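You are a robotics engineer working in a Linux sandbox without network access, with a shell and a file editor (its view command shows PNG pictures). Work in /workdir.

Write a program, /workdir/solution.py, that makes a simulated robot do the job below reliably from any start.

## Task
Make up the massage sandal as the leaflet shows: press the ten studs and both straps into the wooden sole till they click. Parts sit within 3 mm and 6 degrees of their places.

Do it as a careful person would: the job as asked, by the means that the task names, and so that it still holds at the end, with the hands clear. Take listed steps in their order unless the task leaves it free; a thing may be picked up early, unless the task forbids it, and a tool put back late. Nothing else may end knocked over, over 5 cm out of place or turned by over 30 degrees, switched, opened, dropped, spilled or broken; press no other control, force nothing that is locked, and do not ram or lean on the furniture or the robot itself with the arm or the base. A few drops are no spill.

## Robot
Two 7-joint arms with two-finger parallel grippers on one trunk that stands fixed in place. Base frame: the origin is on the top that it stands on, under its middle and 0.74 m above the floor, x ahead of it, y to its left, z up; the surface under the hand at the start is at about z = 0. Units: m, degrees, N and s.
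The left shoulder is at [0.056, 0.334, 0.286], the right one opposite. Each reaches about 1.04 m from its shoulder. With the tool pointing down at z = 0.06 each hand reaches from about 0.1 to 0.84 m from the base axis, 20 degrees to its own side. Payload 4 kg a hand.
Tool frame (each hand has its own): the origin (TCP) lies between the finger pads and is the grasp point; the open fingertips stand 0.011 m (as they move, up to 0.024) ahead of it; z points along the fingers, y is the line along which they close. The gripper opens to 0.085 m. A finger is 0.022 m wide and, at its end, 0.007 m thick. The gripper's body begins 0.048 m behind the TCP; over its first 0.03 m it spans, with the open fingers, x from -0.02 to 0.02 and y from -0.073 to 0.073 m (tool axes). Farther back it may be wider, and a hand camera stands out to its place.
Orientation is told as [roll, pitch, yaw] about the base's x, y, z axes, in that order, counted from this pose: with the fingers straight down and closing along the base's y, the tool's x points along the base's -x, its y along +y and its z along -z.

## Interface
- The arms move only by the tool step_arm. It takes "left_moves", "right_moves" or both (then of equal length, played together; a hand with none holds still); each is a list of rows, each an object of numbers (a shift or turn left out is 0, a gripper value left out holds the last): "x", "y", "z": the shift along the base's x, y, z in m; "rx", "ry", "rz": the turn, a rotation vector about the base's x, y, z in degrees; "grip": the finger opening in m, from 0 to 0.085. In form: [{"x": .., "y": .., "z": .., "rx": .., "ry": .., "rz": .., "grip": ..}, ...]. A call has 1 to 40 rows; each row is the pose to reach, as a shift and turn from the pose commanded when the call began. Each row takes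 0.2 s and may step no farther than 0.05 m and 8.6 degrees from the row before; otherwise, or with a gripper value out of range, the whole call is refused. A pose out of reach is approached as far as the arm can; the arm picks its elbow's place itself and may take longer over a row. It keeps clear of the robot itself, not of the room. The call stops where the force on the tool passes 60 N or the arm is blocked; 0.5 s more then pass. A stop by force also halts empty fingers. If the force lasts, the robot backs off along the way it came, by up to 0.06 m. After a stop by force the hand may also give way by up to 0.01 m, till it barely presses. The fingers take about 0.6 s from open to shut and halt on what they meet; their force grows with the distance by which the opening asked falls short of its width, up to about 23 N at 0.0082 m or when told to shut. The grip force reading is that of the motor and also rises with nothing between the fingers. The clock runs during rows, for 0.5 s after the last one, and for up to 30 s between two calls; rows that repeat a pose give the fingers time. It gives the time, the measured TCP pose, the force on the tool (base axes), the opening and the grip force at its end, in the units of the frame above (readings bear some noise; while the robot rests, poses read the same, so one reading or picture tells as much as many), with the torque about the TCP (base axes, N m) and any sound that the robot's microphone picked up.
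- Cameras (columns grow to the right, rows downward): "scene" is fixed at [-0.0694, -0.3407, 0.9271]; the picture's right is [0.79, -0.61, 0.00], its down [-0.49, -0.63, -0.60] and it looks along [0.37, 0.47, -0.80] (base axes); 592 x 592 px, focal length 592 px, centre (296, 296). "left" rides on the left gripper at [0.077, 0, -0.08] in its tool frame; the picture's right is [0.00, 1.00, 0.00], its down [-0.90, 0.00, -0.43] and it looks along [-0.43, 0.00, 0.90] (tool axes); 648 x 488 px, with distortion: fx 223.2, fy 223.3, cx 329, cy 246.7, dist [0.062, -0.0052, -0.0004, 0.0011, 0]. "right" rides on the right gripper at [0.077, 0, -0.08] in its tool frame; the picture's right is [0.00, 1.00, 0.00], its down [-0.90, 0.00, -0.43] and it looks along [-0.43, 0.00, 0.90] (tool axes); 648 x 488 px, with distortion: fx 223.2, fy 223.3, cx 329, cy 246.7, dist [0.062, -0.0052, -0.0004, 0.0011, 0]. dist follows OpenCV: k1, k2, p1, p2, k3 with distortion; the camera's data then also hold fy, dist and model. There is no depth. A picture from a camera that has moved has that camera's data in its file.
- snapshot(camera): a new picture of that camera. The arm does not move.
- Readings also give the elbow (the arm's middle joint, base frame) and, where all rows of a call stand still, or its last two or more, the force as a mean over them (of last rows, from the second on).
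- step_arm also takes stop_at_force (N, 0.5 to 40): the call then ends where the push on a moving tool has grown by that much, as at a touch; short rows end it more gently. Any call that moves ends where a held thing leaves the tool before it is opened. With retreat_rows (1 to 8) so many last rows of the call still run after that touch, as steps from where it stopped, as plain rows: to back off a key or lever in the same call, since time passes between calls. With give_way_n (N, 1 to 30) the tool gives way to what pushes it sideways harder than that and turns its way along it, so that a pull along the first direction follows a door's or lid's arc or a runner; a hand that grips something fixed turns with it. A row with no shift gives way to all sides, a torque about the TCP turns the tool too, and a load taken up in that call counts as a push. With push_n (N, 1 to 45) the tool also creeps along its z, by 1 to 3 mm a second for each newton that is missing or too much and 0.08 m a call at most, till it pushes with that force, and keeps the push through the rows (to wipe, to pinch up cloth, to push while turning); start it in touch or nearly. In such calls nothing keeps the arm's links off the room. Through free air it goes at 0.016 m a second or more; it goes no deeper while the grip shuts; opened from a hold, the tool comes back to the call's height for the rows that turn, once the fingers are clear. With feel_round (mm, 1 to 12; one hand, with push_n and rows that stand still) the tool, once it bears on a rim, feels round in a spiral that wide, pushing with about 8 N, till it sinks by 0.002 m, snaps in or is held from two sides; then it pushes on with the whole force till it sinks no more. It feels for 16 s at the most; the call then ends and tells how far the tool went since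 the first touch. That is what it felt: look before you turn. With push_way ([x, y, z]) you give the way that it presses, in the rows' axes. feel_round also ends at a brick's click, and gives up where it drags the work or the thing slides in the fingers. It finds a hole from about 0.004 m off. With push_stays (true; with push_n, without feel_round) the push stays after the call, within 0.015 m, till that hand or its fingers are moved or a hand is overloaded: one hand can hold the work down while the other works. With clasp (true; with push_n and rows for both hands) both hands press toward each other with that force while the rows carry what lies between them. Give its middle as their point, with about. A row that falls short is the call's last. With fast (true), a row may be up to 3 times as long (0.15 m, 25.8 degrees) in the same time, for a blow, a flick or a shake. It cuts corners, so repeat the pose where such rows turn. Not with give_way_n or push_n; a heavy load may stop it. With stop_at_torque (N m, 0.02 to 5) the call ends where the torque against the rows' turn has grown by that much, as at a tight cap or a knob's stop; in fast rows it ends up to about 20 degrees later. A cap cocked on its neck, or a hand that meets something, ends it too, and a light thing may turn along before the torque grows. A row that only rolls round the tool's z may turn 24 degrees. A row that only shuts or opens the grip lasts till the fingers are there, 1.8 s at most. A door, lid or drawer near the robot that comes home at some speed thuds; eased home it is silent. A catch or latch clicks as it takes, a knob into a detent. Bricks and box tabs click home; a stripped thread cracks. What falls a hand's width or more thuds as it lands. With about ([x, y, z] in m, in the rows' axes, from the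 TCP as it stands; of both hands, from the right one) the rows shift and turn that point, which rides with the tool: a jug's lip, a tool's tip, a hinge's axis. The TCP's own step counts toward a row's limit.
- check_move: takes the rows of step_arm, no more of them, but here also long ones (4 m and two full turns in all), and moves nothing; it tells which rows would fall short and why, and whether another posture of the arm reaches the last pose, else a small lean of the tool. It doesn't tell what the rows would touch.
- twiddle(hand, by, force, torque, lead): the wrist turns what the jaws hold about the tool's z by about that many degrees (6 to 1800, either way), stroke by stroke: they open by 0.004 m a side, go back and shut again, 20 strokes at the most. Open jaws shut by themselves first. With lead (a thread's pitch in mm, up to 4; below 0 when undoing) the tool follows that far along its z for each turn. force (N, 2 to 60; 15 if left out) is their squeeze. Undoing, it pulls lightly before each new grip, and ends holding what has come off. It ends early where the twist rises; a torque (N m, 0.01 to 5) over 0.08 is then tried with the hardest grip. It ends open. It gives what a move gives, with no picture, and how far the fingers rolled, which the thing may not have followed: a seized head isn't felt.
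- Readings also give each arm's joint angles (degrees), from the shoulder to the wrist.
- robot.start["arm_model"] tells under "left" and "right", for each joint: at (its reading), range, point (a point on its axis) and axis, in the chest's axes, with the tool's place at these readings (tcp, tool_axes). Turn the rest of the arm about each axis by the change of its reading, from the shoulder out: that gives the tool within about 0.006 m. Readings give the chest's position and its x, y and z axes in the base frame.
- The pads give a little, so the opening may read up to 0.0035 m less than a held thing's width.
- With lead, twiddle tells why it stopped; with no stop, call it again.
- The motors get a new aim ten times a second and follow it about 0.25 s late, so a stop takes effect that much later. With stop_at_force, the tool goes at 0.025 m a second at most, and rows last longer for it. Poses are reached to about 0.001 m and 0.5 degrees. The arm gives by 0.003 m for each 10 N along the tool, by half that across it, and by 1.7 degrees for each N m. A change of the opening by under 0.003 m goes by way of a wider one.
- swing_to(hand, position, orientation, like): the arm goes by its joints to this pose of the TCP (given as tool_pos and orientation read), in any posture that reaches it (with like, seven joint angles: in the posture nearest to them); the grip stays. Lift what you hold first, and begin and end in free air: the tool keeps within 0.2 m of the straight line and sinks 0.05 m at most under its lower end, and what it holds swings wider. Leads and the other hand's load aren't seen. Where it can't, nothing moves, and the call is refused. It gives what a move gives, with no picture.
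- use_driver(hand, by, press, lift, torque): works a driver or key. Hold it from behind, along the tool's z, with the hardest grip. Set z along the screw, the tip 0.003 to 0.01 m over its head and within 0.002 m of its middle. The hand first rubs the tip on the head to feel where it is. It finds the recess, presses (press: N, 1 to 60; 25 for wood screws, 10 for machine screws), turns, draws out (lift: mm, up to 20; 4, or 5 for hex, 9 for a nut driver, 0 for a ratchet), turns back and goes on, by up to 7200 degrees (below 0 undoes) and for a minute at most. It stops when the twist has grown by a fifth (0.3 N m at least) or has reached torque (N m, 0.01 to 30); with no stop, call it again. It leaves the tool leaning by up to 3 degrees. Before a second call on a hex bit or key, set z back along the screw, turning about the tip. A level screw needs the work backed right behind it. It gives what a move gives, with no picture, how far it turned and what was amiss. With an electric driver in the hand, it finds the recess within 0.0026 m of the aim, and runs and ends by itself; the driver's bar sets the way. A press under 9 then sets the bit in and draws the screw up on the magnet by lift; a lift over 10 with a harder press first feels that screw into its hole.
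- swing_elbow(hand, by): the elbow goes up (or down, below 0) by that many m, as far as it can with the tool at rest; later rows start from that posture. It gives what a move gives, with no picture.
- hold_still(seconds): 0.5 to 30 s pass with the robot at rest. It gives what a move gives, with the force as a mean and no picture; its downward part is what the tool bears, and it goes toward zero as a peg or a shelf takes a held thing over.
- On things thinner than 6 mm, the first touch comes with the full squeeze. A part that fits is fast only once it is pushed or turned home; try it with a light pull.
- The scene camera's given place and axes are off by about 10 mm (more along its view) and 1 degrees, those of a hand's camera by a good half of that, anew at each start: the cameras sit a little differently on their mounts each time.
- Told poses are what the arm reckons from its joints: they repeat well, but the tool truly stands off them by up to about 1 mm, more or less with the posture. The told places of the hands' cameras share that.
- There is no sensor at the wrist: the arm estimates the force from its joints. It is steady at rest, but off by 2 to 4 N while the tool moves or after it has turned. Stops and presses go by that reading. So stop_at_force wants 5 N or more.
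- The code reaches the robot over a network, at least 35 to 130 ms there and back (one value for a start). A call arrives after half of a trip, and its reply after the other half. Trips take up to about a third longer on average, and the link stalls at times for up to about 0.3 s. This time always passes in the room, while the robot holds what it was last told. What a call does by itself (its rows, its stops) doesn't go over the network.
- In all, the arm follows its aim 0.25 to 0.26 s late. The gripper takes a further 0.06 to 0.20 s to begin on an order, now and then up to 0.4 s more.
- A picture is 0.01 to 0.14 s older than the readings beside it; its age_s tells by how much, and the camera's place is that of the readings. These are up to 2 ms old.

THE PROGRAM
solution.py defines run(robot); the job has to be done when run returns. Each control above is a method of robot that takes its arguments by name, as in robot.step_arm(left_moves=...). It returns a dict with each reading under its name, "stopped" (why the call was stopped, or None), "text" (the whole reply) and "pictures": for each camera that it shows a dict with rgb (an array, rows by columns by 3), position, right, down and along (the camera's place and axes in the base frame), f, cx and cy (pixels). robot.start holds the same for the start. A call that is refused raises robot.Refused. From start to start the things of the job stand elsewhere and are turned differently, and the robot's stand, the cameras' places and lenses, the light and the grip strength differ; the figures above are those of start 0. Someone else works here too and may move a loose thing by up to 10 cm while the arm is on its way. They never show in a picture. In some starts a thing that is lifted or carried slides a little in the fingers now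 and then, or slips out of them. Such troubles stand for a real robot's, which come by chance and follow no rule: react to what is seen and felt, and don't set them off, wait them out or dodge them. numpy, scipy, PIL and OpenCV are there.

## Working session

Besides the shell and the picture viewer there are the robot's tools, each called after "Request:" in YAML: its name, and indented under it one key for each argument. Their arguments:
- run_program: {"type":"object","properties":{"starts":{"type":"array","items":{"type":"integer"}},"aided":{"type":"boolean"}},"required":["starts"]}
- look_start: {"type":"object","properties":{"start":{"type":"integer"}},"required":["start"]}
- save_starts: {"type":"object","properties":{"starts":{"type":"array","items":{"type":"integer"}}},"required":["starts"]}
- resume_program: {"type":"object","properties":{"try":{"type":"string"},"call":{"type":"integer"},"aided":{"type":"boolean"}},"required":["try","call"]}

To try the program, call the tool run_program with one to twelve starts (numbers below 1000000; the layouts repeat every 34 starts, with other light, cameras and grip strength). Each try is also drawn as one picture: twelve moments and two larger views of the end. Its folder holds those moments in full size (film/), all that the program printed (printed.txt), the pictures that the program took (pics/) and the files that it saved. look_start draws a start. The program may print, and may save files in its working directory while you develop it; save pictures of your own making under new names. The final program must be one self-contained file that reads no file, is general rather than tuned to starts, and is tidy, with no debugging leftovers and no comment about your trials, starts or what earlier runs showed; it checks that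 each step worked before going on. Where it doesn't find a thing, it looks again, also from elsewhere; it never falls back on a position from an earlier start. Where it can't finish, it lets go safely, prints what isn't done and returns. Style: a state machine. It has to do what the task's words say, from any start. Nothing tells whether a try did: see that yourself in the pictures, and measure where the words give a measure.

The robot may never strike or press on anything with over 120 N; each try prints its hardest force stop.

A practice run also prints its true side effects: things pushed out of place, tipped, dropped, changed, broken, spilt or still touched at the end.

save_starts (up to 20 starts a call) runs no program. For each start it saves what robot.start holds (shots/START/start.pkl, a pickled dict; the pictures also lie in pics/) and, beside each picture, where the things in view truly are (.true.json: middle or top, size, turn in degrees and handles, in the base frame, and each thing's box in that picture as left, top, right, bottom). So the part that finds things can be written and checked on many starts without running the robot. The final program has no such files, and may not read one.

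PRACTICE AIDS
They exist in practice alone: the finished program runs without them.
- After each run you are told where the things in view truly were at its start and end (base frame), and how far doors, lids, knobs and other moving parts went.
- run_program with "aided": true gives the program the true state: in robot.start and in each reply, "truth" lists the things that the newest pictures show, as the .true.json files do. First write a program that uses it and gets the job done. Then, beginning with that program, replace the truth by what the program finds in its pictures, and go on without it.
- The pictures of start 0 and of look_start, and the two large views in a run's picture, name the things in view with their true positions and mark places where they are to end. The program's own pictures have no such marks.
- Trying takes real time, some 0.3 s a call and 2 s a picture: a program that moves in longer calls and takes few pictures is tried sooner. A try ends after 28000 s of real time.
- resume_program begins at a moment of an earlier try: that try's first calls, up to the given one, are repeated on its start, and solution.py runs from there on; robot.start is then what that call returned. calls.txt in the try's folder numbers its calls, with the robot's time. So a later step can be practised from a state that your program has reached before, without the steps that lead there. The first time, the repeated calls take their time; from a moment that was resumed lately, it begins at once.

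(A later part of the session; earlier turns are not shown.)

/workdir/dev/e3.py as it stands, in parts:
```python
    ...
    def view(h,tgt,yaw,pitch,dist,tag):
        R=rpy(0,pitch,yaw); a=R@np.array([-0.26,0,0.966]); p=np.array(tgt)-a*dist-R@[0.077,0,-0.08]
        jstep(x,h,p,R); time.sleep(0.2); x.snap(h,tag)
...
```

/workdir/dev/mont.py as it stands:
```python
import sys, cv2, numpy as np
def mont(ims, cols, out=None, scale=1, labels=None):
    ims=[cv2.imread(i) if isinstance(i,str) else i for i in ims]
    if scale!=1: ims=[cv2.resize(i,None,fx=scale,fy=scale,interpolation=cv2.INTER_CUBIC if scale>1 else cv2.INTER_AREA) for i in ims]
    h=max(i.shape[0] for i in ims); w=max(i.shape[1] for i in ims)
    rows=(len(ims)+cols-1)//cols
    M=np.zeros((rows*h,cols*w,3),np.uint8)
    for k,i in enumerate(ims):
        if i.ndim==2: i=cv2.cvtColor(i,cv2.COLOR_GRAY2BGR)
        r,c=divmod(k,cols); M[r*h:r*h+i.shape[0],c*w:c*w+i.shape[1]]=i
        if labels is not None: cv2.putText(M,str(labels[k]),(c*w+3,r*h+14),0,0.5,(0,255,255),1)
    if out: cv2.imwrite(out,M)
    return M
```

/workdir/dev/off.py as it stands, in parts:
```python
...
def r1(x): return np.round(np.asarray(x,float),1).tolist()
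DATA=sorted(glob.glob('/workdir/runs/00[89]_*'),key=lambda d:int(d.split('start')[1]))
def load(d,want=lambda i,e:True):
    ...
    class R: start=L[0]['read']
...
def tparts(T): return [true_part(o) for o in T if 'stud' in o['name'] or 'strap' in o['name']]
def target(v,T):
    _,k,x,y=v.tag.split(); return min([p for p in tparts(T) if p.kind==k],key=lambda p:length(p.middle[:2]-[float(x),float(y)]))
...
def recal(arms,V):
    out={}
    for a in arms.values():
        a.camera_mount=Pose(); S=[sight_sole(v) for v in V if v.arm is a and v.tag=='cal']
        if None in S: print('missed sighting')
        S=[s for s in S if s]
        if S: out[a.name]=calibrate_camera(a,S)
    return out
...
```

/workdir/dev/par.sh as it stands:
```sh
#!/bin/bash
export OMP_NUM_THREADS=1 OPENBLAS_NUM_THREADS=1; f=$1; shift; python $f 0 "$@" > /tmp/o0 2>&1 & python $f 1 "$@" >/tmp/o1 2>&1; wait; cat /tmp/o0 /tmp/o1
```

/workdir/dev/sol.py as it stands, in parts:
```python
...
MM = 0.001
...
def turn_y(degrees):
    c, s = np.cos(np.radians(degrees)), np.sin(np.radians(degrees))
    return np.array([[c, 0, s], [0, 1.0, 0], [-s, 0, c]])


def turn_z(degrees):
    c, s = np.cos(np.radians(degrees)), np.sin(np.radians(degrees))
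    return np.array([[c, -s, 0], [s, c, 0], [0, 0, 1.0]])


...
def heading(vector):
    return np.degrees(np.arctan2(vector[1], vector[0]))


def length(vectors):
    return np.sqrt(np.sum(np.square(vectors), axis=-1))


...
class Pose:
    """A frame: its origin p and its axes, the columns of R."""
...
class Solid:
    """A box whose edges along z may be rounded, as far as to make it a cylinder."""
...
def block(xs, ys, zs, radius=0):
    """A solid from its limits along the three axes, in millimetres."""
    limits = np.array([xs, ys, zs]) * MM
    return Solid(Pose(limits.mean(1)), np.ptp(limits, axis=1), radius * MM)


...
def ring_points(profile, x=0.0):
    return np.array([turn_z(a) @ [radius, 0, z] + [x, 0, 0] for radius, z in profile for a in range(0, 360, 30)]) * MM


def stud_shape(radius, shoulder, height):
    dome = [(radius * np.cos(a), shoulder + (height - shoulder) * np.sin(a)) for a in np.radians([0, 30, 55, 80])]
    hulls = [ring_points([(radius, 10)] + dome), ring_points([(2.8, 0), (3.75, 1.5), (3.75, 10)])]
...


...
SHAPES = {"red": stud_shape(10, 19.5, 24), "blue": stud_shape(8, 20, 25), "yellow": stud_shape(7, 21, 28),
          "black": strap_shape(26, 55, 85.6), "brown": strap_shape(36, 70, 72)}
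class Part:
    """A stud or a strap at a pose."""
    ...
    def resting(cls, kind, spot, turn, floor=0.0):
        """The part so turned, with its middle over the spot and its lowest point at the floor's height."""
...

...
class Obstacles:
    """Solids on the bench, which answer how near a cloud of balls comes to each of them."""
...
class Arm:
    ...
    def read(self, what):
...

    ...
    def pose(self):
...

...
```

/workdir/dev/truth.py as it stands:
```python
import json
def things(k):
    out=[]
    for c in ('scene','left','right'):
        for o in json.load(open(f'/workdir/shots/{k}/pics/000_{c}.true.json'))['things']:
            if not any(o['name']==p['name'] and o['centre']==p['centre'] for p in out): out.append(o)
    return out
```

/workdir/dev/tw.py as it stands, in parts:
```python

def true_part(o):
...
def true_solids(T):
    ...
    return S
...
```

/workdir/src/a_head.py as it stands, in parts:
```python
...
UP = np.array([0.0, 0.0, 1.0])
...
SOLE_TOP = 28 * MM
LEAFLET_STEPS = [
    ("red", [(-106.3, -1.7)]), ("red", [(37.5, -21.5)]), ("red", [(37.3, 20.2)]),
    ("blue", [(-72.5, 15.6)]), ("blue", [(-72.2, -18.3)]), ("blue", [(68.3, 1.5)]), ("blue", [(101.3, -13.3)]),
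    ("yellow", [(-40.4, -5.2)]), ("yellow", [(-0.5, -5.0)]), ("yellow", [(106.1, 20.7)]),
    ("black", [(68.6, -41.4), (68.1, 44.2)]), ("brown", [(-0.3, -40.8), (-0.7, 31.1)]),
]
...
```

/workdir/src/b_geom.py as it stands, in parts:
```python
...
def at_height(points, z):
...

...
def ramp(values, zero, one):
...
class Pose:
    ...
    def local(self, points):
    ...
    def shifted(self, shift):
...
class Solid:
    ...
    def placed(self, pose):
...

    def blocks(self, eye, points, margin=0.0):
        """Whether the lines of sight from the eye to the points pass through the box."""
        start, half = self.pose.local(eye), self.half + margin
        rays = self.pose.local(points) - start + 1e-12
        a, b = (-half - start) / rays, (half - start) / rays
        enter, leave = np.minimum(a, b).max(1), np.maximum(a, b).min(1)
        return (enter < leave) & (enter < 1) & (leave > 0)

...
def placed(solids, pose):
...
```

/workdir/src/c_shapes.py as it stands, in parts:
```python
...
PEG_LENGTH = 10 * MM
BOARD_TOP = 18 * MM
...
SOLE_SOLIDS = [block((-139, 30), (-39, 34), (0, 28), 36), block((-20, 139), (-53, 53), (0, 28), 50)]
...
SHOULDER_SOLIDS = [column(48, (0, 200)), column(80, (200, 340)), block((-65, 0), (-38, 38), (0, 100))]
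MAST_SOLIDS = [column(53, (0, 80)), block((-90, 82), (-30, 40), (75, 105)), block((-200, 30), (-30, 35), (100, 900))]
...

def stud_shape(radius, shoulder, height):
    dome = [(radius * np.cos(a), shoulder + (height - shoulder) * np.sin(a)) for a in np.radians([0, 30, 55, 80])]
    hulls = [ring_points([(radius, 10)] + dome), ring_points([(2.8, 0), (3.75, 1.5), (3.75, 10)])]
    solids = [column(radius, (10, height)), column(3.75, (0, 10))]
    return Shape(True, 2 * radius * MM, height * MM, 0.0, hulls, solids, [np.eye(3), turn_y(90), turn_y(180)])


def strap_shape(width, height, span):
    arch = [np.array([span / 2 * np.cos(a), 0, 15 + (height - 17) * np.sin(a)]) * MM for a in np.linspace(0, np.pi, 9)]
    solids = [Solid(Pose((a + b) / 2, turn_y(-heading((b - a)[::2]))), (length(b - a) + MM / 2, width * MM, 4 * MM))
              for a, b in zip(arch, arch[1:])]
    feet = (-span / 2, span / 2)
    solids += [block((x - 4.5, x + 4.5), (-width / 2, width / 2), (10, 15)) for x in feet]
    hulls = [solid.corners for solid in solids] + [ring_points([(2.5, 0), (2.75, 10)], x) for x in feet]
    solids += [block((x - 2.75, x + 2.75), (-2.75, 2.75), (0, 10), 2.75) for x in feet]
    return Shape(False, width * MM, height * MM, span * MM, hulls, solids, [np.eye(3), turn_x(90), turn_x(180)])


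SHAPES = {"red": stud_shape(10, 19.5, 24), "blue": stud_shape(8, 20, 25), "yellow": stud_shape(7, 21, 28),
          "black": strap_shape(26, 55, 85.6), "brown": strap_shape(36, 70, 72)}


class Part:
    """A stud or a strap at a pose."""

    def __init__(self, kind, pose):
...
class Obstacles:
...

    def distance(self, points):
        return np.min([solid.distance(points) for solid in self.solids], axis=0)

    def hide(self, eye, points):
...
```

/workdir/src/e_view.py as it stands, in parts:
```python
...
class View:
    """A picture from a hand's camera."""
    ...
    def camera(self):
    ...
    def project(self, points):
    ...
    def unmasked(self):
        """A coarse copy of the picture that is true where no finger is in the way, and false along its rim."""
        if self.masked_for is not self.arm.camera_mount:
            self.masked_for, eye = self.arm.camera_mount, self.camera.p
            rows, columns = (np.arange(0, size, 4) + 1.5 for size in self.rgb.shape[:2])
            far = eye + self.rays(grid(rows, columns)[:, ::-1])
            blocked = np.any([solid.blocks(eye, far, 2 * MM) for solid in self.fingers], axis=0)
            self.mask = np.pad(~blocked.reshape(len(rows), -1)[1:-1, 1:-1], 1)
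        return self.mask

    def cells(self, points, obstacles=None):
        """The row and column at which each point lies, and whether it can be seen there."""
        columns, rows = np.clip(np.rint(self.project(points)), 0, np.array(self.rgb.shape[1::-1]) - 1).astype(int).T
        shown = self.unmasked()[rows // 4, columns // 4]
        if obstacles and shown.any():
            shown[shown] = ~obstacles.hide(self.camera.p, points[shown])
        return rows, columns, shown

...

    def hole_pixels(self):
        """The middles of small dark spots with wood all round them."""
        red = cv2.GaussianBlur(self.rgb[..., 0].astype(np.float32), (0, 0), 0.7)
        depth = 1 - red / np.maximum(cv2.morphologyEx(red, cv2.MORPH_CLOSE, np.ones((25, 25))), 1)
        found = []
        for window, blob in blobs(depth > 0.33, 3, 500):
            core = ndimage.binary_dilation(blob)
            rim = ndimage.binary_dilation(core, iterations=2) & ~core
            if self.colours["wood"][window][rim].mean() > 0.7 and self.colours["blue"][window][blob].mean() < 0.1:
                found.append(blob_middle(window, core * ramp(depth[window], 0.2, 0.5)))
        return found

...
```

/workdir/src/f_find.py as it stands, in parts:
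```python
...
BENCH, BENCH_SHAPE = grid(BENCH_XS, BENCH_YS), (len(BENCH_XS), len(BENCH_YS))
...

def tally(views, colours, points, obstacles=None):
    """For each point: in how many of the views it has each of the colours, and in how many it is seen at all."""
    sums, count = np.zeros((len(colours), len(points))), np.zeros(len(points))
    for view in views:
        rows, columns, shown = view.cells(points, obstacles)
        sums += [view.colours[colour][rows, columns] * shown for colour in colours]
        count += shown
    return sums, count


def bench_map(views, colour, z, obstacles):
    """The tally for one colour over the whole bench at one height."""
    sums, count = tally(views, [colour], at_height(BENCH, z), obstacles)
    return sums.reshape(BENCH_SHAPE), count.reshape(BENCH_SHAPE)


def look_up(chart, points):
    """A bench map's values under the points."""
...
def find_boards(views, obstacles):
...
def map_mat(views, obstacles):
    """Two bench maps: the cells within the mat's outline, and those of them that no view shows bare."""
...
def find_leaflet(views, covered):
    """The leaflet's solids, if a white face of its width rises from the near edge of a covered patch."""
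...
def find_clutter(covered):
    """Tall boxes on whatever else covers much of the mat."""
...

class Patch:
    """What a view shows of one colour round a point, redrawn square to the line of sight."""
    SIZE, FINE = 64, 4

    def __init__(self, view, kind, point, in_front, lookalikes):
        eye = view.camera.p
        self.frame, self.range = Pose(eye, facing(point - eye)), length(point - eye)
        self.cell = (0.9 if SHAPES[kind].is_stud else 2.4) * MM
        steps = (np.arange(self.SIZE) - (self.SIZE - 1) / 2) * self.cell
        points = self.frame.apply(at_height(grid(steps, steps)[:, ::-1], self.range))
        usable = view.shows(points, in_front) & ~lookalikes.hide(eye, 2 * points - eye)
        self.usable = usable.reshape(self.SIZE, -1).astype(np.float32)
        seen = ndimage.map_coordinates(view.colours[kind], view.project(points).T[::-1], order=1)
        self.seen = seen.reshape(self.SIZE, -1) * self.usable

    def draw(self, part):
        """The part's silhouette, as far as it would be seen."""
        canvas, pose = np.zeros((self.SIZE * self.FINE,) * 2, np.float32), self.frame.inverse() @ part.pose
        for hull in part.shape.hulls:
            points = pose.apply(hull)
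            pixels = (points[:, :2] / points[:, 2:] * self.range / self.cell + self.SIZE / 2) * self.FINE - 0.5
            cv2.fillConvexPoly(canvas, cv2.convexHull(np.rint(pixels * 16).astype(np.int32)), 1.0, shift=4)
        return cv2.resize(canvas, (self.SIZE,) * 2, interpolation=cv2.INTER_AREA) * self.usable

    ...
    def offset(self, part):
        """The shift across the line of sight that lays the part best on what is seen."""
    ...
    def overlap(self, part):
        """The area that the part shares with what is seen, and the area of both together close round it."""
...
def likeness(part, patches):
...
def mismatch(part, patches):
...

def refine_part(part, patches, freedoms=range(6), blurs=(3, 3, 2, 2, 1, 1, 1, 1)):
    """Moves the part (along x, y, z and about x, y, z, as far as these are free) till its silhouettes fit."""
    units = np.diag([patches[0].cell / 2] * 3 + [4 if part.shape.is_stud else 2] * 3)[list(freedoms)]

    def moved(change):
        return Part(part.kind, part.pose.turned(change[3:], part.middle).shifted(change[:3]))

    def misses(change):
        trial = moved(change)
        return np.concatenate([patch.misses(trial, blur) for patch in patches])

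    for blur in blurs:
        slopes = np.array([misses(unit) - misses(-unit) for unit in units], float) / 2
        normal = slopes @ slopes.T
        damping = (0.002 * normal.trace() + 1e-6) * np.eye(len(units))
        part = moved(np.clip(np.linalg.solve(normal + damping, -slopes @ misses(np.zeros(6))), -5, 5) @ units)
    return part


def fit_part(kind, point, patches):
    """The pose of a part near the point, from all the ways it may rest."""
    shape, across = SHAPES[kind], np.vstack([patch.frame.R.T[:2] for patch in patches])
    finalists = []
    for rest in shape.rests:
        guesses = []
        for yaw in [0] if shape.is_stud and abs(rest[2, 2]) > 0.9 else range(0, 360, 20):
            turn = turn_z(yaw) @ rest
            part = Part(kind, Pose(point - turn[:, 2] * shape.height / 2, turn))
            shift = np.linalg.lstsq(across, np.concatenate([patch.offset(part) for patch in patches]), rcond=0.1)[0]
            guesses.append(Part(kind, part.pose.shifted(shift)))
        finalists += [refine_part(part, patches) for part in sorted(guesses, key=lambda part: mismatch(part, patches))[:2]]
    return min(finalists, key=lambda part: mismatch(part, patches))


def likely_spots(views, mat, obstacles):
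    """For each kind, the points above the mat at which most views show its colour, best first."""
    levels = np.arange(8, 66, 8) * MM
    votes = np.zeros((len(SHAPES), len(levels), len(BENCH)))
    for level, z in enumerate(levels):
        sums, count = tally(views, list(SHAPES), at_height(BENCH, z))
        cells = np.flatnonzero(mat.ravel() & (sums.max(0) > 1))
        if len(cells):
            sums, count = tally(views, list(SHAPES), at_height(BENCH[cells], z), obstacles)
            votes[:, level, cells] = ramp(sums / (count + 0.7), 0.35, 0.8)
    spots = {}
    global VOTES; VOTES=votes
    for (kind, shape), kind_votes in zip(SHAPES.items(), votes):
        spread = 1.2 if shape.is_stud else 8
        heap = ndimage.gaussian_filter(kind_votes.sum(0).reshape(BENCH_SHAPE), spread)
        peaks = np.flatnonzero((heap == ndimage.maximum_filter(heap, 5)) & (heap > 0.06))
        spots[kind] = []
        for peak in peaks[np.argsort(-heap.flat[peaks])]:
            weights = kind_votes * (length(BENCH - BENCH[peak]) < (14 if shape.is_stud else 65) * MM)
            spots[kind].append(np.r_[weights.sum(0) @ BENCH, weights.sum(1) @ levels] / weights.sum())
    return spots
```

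View /workdir/v/a.png

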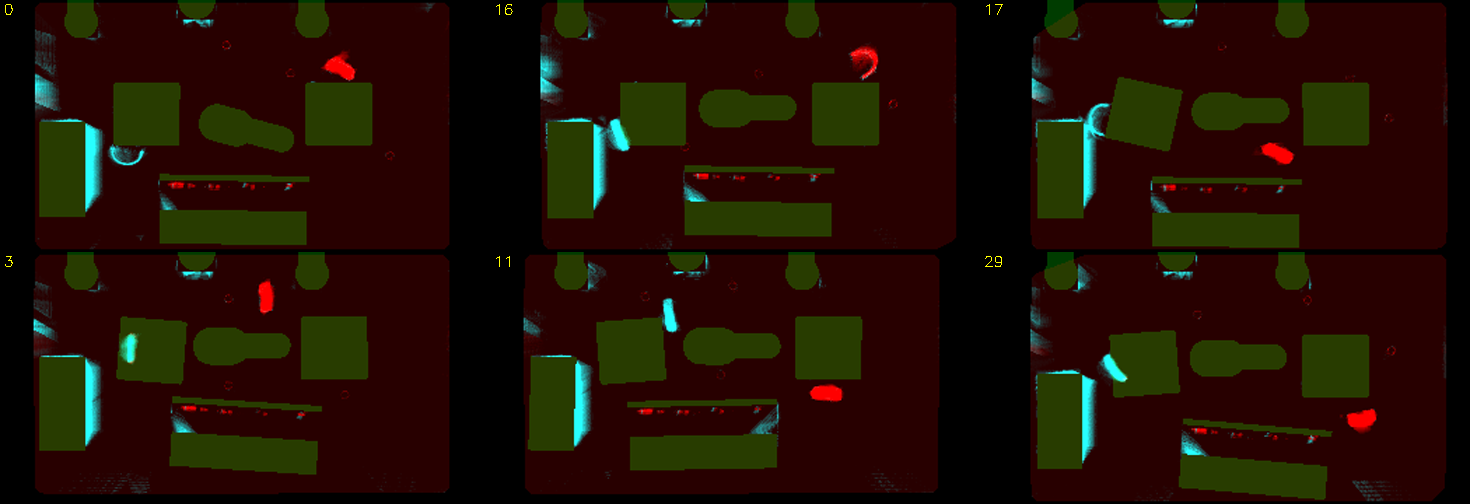

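```bash
cd /workdir && sed -i '/global VOTES/d' src/f_find.py && cat > /tmp/t8.py <<'E'
exec(open('/workdir/dev/off.py').read())
C=[]
for d in DATA:
    arms,V,T=load(d,lambda i,e:e['tag']!='survey'); recal(arms,V); k=int(d.split('start')[1])
    for tag in dict.fromkeys(v.tag for v in V if v.tag!='cal'):
        W=[v for v in V if v.tag==tag]; p=target(W[0],T)
        others=[q for q in tparts(T) if length(q.middle-p.middle)>0.005]
        ob=Obstacles(true_solids(T)+[s for q in others for s in q.solids]); la=Obstacles(true_solids([o for o in T if 'shoe' in o['name'] or 'leaf' in o['name']]))
        PA=[Patch(v,p.kind,p.middle,ob,la) for v in W]
        if round(p.tilt)==90:
            f=fit_part(p.kind,p.middle,PA); p=Part.resting(p.kind,p.middle,turn_z(heading(f.pose.R[:,2])-heading(p.shape.rests[1][:,2]))@p.shape.rests[1])
        elif round(p.tilt) not in (0,180): continue
        C.append((k,refine_part(p,PA,(0,1,5)),PA))
def mk(kind,x):
    if SHAPES[kind].is_stud: return stud_shape(*x)
    width,height,span,z0,ex,th,fw=x
    arch=[np.array([span/2*np.sign(np.cos(a))*abs(np.cos(a))**ex,0,z0+(height-th/2-z0)*abs(np.sin(a))**ex])*MM for a in np.linspace(0,np.pi,11)]
    so=[Solid(Pose((a+b)/2,turn_y(-heading((b-a)[::2]))),(length(b-a)+MM/2,width*MM,th*MM)) for a,b in zip(arch,arch[1:])]
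    feet=np.array([-1,1])*SHAPES[kind].span*500
    so+=[block((x-fw,x+fw),(-width/2,width/2),(10,15)) for x in feet]
    return SHAPES[kind]._replace(hulls=[s.corners for s in so]+[ring_points([(2.5,0),(2.75,10)],x) for x in feet])
X={'red':[10,19.5,24],'black':[26,55,85.6,15,1,4,4.5],'blue':[8,20,25],'yellow':[7,21,28],'brown':[36,70,72,15,1,4,4.5]}
for kind in list(X)[int(sys.argv[1])::2]:
    c=[x for x in C if x[1].kind==kind]; x=np.array(X[kind],float)
    def cost(x):
        SHAPES[kind]=mk(kind,x); return np.mean([mismatch(Part(kind,p.pose),PA) for _,p,PA in c])
    c0=best=cost(x); print(kind,len(c),'area ratio',np.median([pa.overlap(p)[1]+pa.overlap(p)[0]-pa.draw(p).sum() for _,p,PA in c for pa in PA]/np.array([pa.draw(p).sum() for _,p,PA in c for pa in PA])))
    for st in (1,1,1,.5,.5,.5,.25,.25,.12):
        for i in range(len(x)):
            for sg in (1,-1):
                y=x.copy(); y[i]+=sg*st*(0.05 if i==4 else 1); e=cost(y)
                if e<best: best,x=e,y
        cost(x); c=[(k,refine_part(Part(kind,p.pose),PA,(0,1,5),(1,)),PA) for k,p,PA in c]; best=cost(x)
    print(kind,x,c0,best)
E
dev/par.sh /tmp/t8.py
```

```text
red 14 area ratio 0.92658854
red [ 9.5  20.   23.38] 18.578907 10.429526
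blue 26 area ratio 0.9589373
blue [ 7.75 20.62 25.13] 17.506752 16.094408
brown 12 area ratio 0.93319553
brown [34.25 70.13 72.5  17.12  0.99  2.75  2.75] 18.43521 6.4081993
black 10 area ratio 0.9015236
black [24.37 54.5  85.73 17.13  0.98  2.5   3.  ] 22.156858 10.474609
yellow 20 area ratio 0.8504355
yellow [ 6.5  20.62 26.13] 34.856678 20.261057
```

```bash
cd /workdir && python - <<'E'
s=open('src/c_shapes.py').read()
s=s.replace("15 + (height - 17) * np.sin(a)]) * MM for a in np.linspace(0, np.pi, 9)]","16 + (height - 18) * np.sin(a)]) * MM for a in np.linspace(0, np.pi, 11)]")
s=s.replace("block((x - 4.5, x + 4.5), (-width / 2, width / 2), (10, 15))","block((x - 4.2, x + 4.2), (-width / 2, width / 2), (10, 15.5))")
s=s.replace("def stud_shape(radius, shoulder, height):","def stud_shape(radius, shoulder, height, tilts):").replace("[np.eye(3), turn_y(90), turn_y(180)])","[turn_y(tilt) for tilt in tilts])")
s=s.replace('''SHAPES = {"red": stud_shape(10, 19.5, 24), "blue": stud_shape(8, 20, 25), "yellow": stud_shape(7, 21, 28),
          "black": strap_shape(26, 55, 85.6), "brown": strap_shape(36, 70, 72)}''','''SHAPES = {
    "red": stud_shape(10, 19.5, 24, (0, 55, 90, 180)),
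    "blue": stud_shape(8, 20, 25, (0, 90, 180)),
    "yellow": stud_shape(7, 19, 27.5, (0, 90, 180)),
    "black": strap_shape(26, 55, 85.6),
    "brown": strap_shape(36, 70.5, 72),
}''')
open('src/c_shapes.py','w').write(s)
s=open('src/f_find.py').read()
s=s.replace("cv2.resize(canvas, (self.SIZE,) * 2,","cv2.resize(cv2.erode(canvas, None), (self.SIZE,) * 2,")
s=s.replace("def __init__(self, view, kind, point, in_front, lookalikes):","def __init__(self, view, kind, point, scene, others):")
s=s.replace("        usable = view.shows(points, in_front) & ~lookalikes.hide(eye, 2 * points - eye)\n        self.usable = usable.reshape(","        self.usable = scene.in_plain_sight(view, points, others).reshape(")
s=s.replace("def refine_part(part, patches, freedoms=range(6), blurs=(3, 3, 2, 2, 1, 1, 1, 1)):","def refine_part(part, patches, freedoms, blurs=(3, 2, 2, 1, 1, 1)):")
s=s.replace("[list(freedoms)]","[freedoms]").replace('''(along x, y, z and about x, y, z, as far as these are free)''','''in the given freedoms''')
s=s.replace('''class Patch:''','''SLIDING, LEVEL, FREE = [0, 1, 5], [0, 1, 2, 5], [0, 1, 2, 3, 4, 5]  # shifts along and turns about x, y, z
FLOORS = np.array([0, BOARD_TOP - PEG_LENGTH, BOARD_TOP, SOLE_TOP])


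class Patch:''')
s=s[:s.index('def fit_part')]+'''def fit_part(kind, point, patches):
    """The part near the point, in whichever way of resting fits the patches best."""
    def doubt(part):
        return mismatch(part, patches) * (1 + ramp(-part.floor, 2 * MM, 6 * MM))

    shape, across = SHAPES[kind], np.vstack([patch.frame.R.T[:2] for patch in patches])
    finalists = []
    for rest in shape.rests:
        guesses = []
        for yaw in [0] if shape.is_stud and abs(rest[2, 2]) > 0.9 else range(0, 360, 20):
            turn = turn_z(yaw) @ rest
            part = Part(kind, Pose(point - turn[:, 2] * shape.height / 2, turn))
            shift = np.linalg.lstsq(across, np.concatenate([patch.offset(part) for patch in patches]), rcond=0.1)[0]
            guesses.append(Part(kind, part.pose.shifted(shift)))
        finalists += [refine_part(part, patches, LEVEL) for part in sorted(guesses, key=doubt)[:2]]
    resting = min(finalists, key=lambda part: doubt(part) * (1 if part.tilt < 1 else 1.15))
    leaning = refine_part(resting, patches, FREE)
    if doubt(leaning) < 0.6 * doubt(resting):
        return leaning
    rise = min(FLOORS - resting.floor, key=abs)
    if rise > -2.5 * MM and (rise < 2.5 * MM or resting.floor < 0):
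        return refine_part(Part(kind, resting.pose.shifted(UP * rise)), patches, SLIDING, (1, 1))
    return resting


class Scene:
    """What stands and lies on the bench, as found in a round of views from above."""

    def __init__(self, views, arms, sole):
        self.arms, self.sole, self.boards, self.parts = arms, sole, [], []
        self.tall = MAST_SOLIDS + [s for arm in arms for s in placed(SHOULDER_SOLIDS, Pose(arm.shoulder * [1, 1, 0]))]
        self.boards = find_boards(views, self.obstacles())
        self.tall += find_leaflet(views, map_mat(views, self.obstacles())[1])
        self.mat, covered = map_mat(views, self.obstacles())
        self.tall += find_clutter(covered)
        for kind, spots in self.likely_spots(views).items():
            self.parts += self.parts_at(kind, spots, views)

    def obstacles(self, parts=(), arm=None):
        """The large things and the given parts; for an arm, the other arm as well."""
        solids = self.tall + self.boards + placed(SOLE_SOLIDS, self.sole) + [s for part in parts for s in part.solids]
        return Obstacles(solids + [s for other in self.arms if arm and other is not arm for s in other.solids()])

    def others(self, part):
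        return [other for other in self.parts if other is not part]

    def in_plain_sight(self, view, points, parts=()):
        """Which points the view shows against the mat or wood, where nothing else has a part's colour."""
        eye = view.camera.p
        behind = eye + (points - eye) * (eye[2] / np.maximum(eye[2] - points[:, 2], MM))[:, None]
        return (view.shows(points, self.obstacles(parts)) & (look_up(self.mat, behind) > 0.5)
                & ~Obstacles([solid.grown(4 * MM) for solid in self.tall]).hide(eye, behind))

    def patches(self, views, kind, point, parts=()):
        patches = [Patch(view, kind, point, self, parts) for view in views]
        return [patch for patch in patches if patch.usable.mean() > 0.2]

    def likely_spots(self, views):
        """For each kind, the points above the mat at which most views show its colour, best first."""
        levels = np.arange(8, 82, 8) * MM
        votes = np.zeros((len(SHAPES), len(levels), len(BENCH)))
        for level, z in enumerate(levels):
            points = at_height(BENCH, z)
            cells = np.flatnonzero(tally(views, list(SHAPES), points)[0].max(0) > 1)
            if len(cells):
                sums, count = tally(views, list(SHAPES), points[cells], self.in_plain_sight)
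                votes[:, level, cells] = ramp(sums / (count + 1), 0.35, 0.75) * (sums > 1)
        spots = {}
        for (kind, shape), kind_votes in zip(SHAPES.items(), votes):
            heap = ndimage.gaussian_filter(kind_votes.sum(0).reshape(BENCH_SHAPE), 1.2 if shape.is_stud else 8)
            peaks = np.flatnonzero((heap == ndimage.maximum_filter(heap, 5)) & (heap > 0.04))
            spots[kind] = []
            for peak in peaks[np.argsort(-heap.flat[peaks])][:PART_COUNTS[kind] + 2]:
                weights = kind_votes * (length(BENCH - BENCH[peak]) < (14 if shape.is_stud else 65) * MM)
                spots[kind].append(np.r_[weights.sum(0) @ BENCH, weights.sum(1) @ levels] / (weights.sum() + 1e-9))
        return spots

    def parts_at(self, kind, spots, views):
        """The parts of one kind that the views bear out at these spots."""
        found = []
        for spot in spots:
            near = sorted((view for view in views if view.shows(spot, self.obstacles()[:0] if 0 else Obstacles(self.tall))[0]),
                          key=lambda view: length(view.camera.p - spot))
            patches = self.patches(near[:4], kind, spot)
            if len(patches) > 1:
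                part = fit_part(kind, spot, patches)
                found.append((likeness(part, patches), part))
        parts = []
        for score, part in sorted(found, key=lambda pair: -pair[0]):
            part.score = score
            if score > 0.3 and all(length(part.middle - other.middle) > 12 * MM for other in parts):
                parts.append(part)
        self.rejected = getattr(self, "rejected", []) + [(kind, round(float(s), 2)) for s, p in found if p not in parts[:PART_COUNTS[kind]]]
        return parts[:PART_COUNTS[kind]]
'''
s=s.replace("self.obstacles()[:0] if 0 else ","")
s=s.replace('''def tally(views, colours, points, obstacles=None):''','''def tally(views, colours, points, counts=View.shows):''')
s=s.replace('''        rows, columns, shown = view.cells(points, obstacles)
''','''        (rows, columns), shown = view.cells(points), counts(view, points)
''')
s=s.replace("at_height(BENCH, z), obstacles)\n    return sums.reshape","at_height(BENCH, z), lambda view, points: view.shows(points, obstacles))\n    return sums.reshape")
open('src/f_find.py','w').write(s)
s=open('src/e_view.py').read()
a=s.index('    def cells('); b=s.index('    def hole_pixels')
s=s[:a]+'''    def cells(self, points):
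        """The rows and the columns at which the points lie, or the nearest ones on the picture's rim."""
        return np.clip(np.rint(self.project(points))[:, ::-1], 0, np.subtract(self.rgb.shape[:2], 1)).astype(int).T

    def shows(self, points, obstacles=None):
        """Which points lie in the picture, hidden neither by the fingers nor by the obstacles."""
        points = np.reshape(points, (-1, 3))
        shown = self.unmasked()[tuple(self.cells(points) // 4)]
        if obstacles and shown.any():
            shown[shown] = ~obstacles.hide(self.camera.p, points[shown])
        return shown

'''+s[b:]
open('src/e_view.py','w').write(s)
s=open('src/b_geom.py').read()
s=s.replace('''    def distance(self, points):''','''    def grown(self, margin):
        return Solid(self.pose, 2 * (self.half + margin), self.radius)

    def distance(self, points):''')
s=s.replace("def blocks(self, eye, points, margin=0.0):","def blocks(self, eye, points):").replace("        start, half = self.pose.local(eye), self.half + margin\n","        start = self.pose.local(eye)\n").replace("(-half - start) / rays, (half - start) / rays","(-self.half - start) / rays, (self.half - start) / rays")
open('src/b_geom.py','w').write(s)
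s=open('src/e_view.py').read().replace("solid.blocks(eye, far, 2 * MM)","solid.grown(2 * MM).blocks(eye, far)"); open('src/e_view.py','w').write(s)
s=open('src/a_head.py').read()+"PART_COUNTS = Counter(kind for kind, _ in LEAFLET_STEPS)\n"; open('src/a_head.py','w').write(s)
E
cat >> dev/off.py <<'E'
def best_sole(V):
    S=[s for s in map(sight_sole,V) if s]; return min(S,key=lambda s:length(s.view.camera.p-s.sole.p)).sole
E
cat > /tmp/t7.py <<'E'
exec(open('/workdir/dev/off.py').read())
for d in DATA[int(sys.argv[1])::2]:
    arms,V,T=load(d); recal(arms,V); k=int(d.split('start')[1]); SV=[v for v in V if v.tag=='survey']; t=time.time()
    sc=Scene(SV,list(arms.values()),best_sole(SV)); P=tparts(T); out=[]
    for f in sc.parts:
        p=min([p for p in P if p.kind==f.kind],key=lambda p:length(p.middle-f.middle)); e=length(p.middle-f.middle)*1000
        if e>4 or abs(p.tilt-f.tilt)>15 or f.score<0.6: out.append('%s %d/%d e%.0f s%.2f'%(f.kind,round(p.tilt),round(f.tilt),e,f.score))
    print(k,len(sc.parts),'t%.0f'%(time.time()-t),out,[r for r in sc.rejected if r[1]>0.1])
    for tag in dict.fromkeys(v.tag for v in V if v.tag.startswith('close')):
        W=[v for v in V if v.tag==tag]; p=target(W[0],T); g=min(sc.parts,key=lambda f:length(p.middle-f.middle))
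        PA=sc.patches(W,p.kind,g.middle,sc.others(g)); f=fit_part(p.kind,g.middle,PA); e=(f.middle-p.middle)*1000
        ye=0 if p.shape.is_stud or p.tilt>20 else (heading(f.pose.R[:,0])-heading(p.pose.R[:,0])+90)%180-90
        if abs(p.tilt-f.tilt)>1 or np.abs(e).max()>1.5 or abs(ye)>1.5 or likeness(f,PA)<0.8: print('     ',p.kind,'tilt %d/%d'%(round(p.tilt),round(f.tilt)),'err',r1(e),'floor %.1f'%(f.floor*1000),'iou %.2f'%likeness(f,PA),r1(ye))
E
dev/par.sh /tmp/t7.py
```

```text
0 12 t17 [] []
      blue tilt 6/0 err [-0.2, 0.0, 0.5] floor 8.0 iou 0.89 0.0
3 12 t15 [] []
5 12 t13 [] []
11 12 t17 [] []
16 12 t16 [] [('black', 0.2)]
      red tilt 8/0 err [-0.8, -0.2, 1.0] floor 8.0 iou 0.87 0.0
      blue tilt 7/0 err [-1.4, -0.3, 0.5] floor 8.0 iou 0.81 0.0
29 12 t13 [] [('yellow', 0.36)]
      black tilt 8/11 err [-1.9, -0.6, 1.6] floor 6.0 iou 0.89 -0.6
1 12 t18 [] []
      blue tilt 11/12 err [-0.5, 0.2, -0.2] floor 6.0 iou 0.90 0.0
      black tilt 0/0 err [-0.9, 0.4, -0.5] floor 8.0 iou 0.79 -1.1
4 12 t16 [] []
      brown tilt 0/0 err [-0.9, 1.4, 0.3] floor 0.0 iou 0.94 -1.5
10 12 t14 ['red 0/0 e5 s0.81', 'blue 0/0 e5 s0.79', 'yellow 0/25 e3 s0.73', 'black 0/0 e5 s0.85'] []
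      black tilt 0/0 err [-0.5, -0.3, -0.5] floor 0.0 iou 0.90 -2.1
      yellow tilt 0/2 err [-0.6, -0.0, -0.2] floor -0.1 iou 0.93 0.0
15 12 t17 [] []
17 12 t16 ['red 0/55 e2 s0.79'] []
      blue tilt 0/0 err [-1.9, 0.4, 0.5] floor 0.0 iou 0.84 0.0
      blue tilt 0/0 err [-1.6, -0.4, 0.5] floor 0.0 iou 0.91 0.0
      blue tilt 7/0 err [1.9, 0.3, 0.5] floor 8.0 iou 0.85 0.0
30 12 t12 ['yellow 0/18 e1 s0.77'] []
      brown tilt 0/0 err [-0.3, 0.2, 0.2] floor 0.0 iou 0.94 -1.5
      black tilt 0/0 err [0.6, 1.6, -0.5] floor 0.0 iou 0.89 -0.6
```

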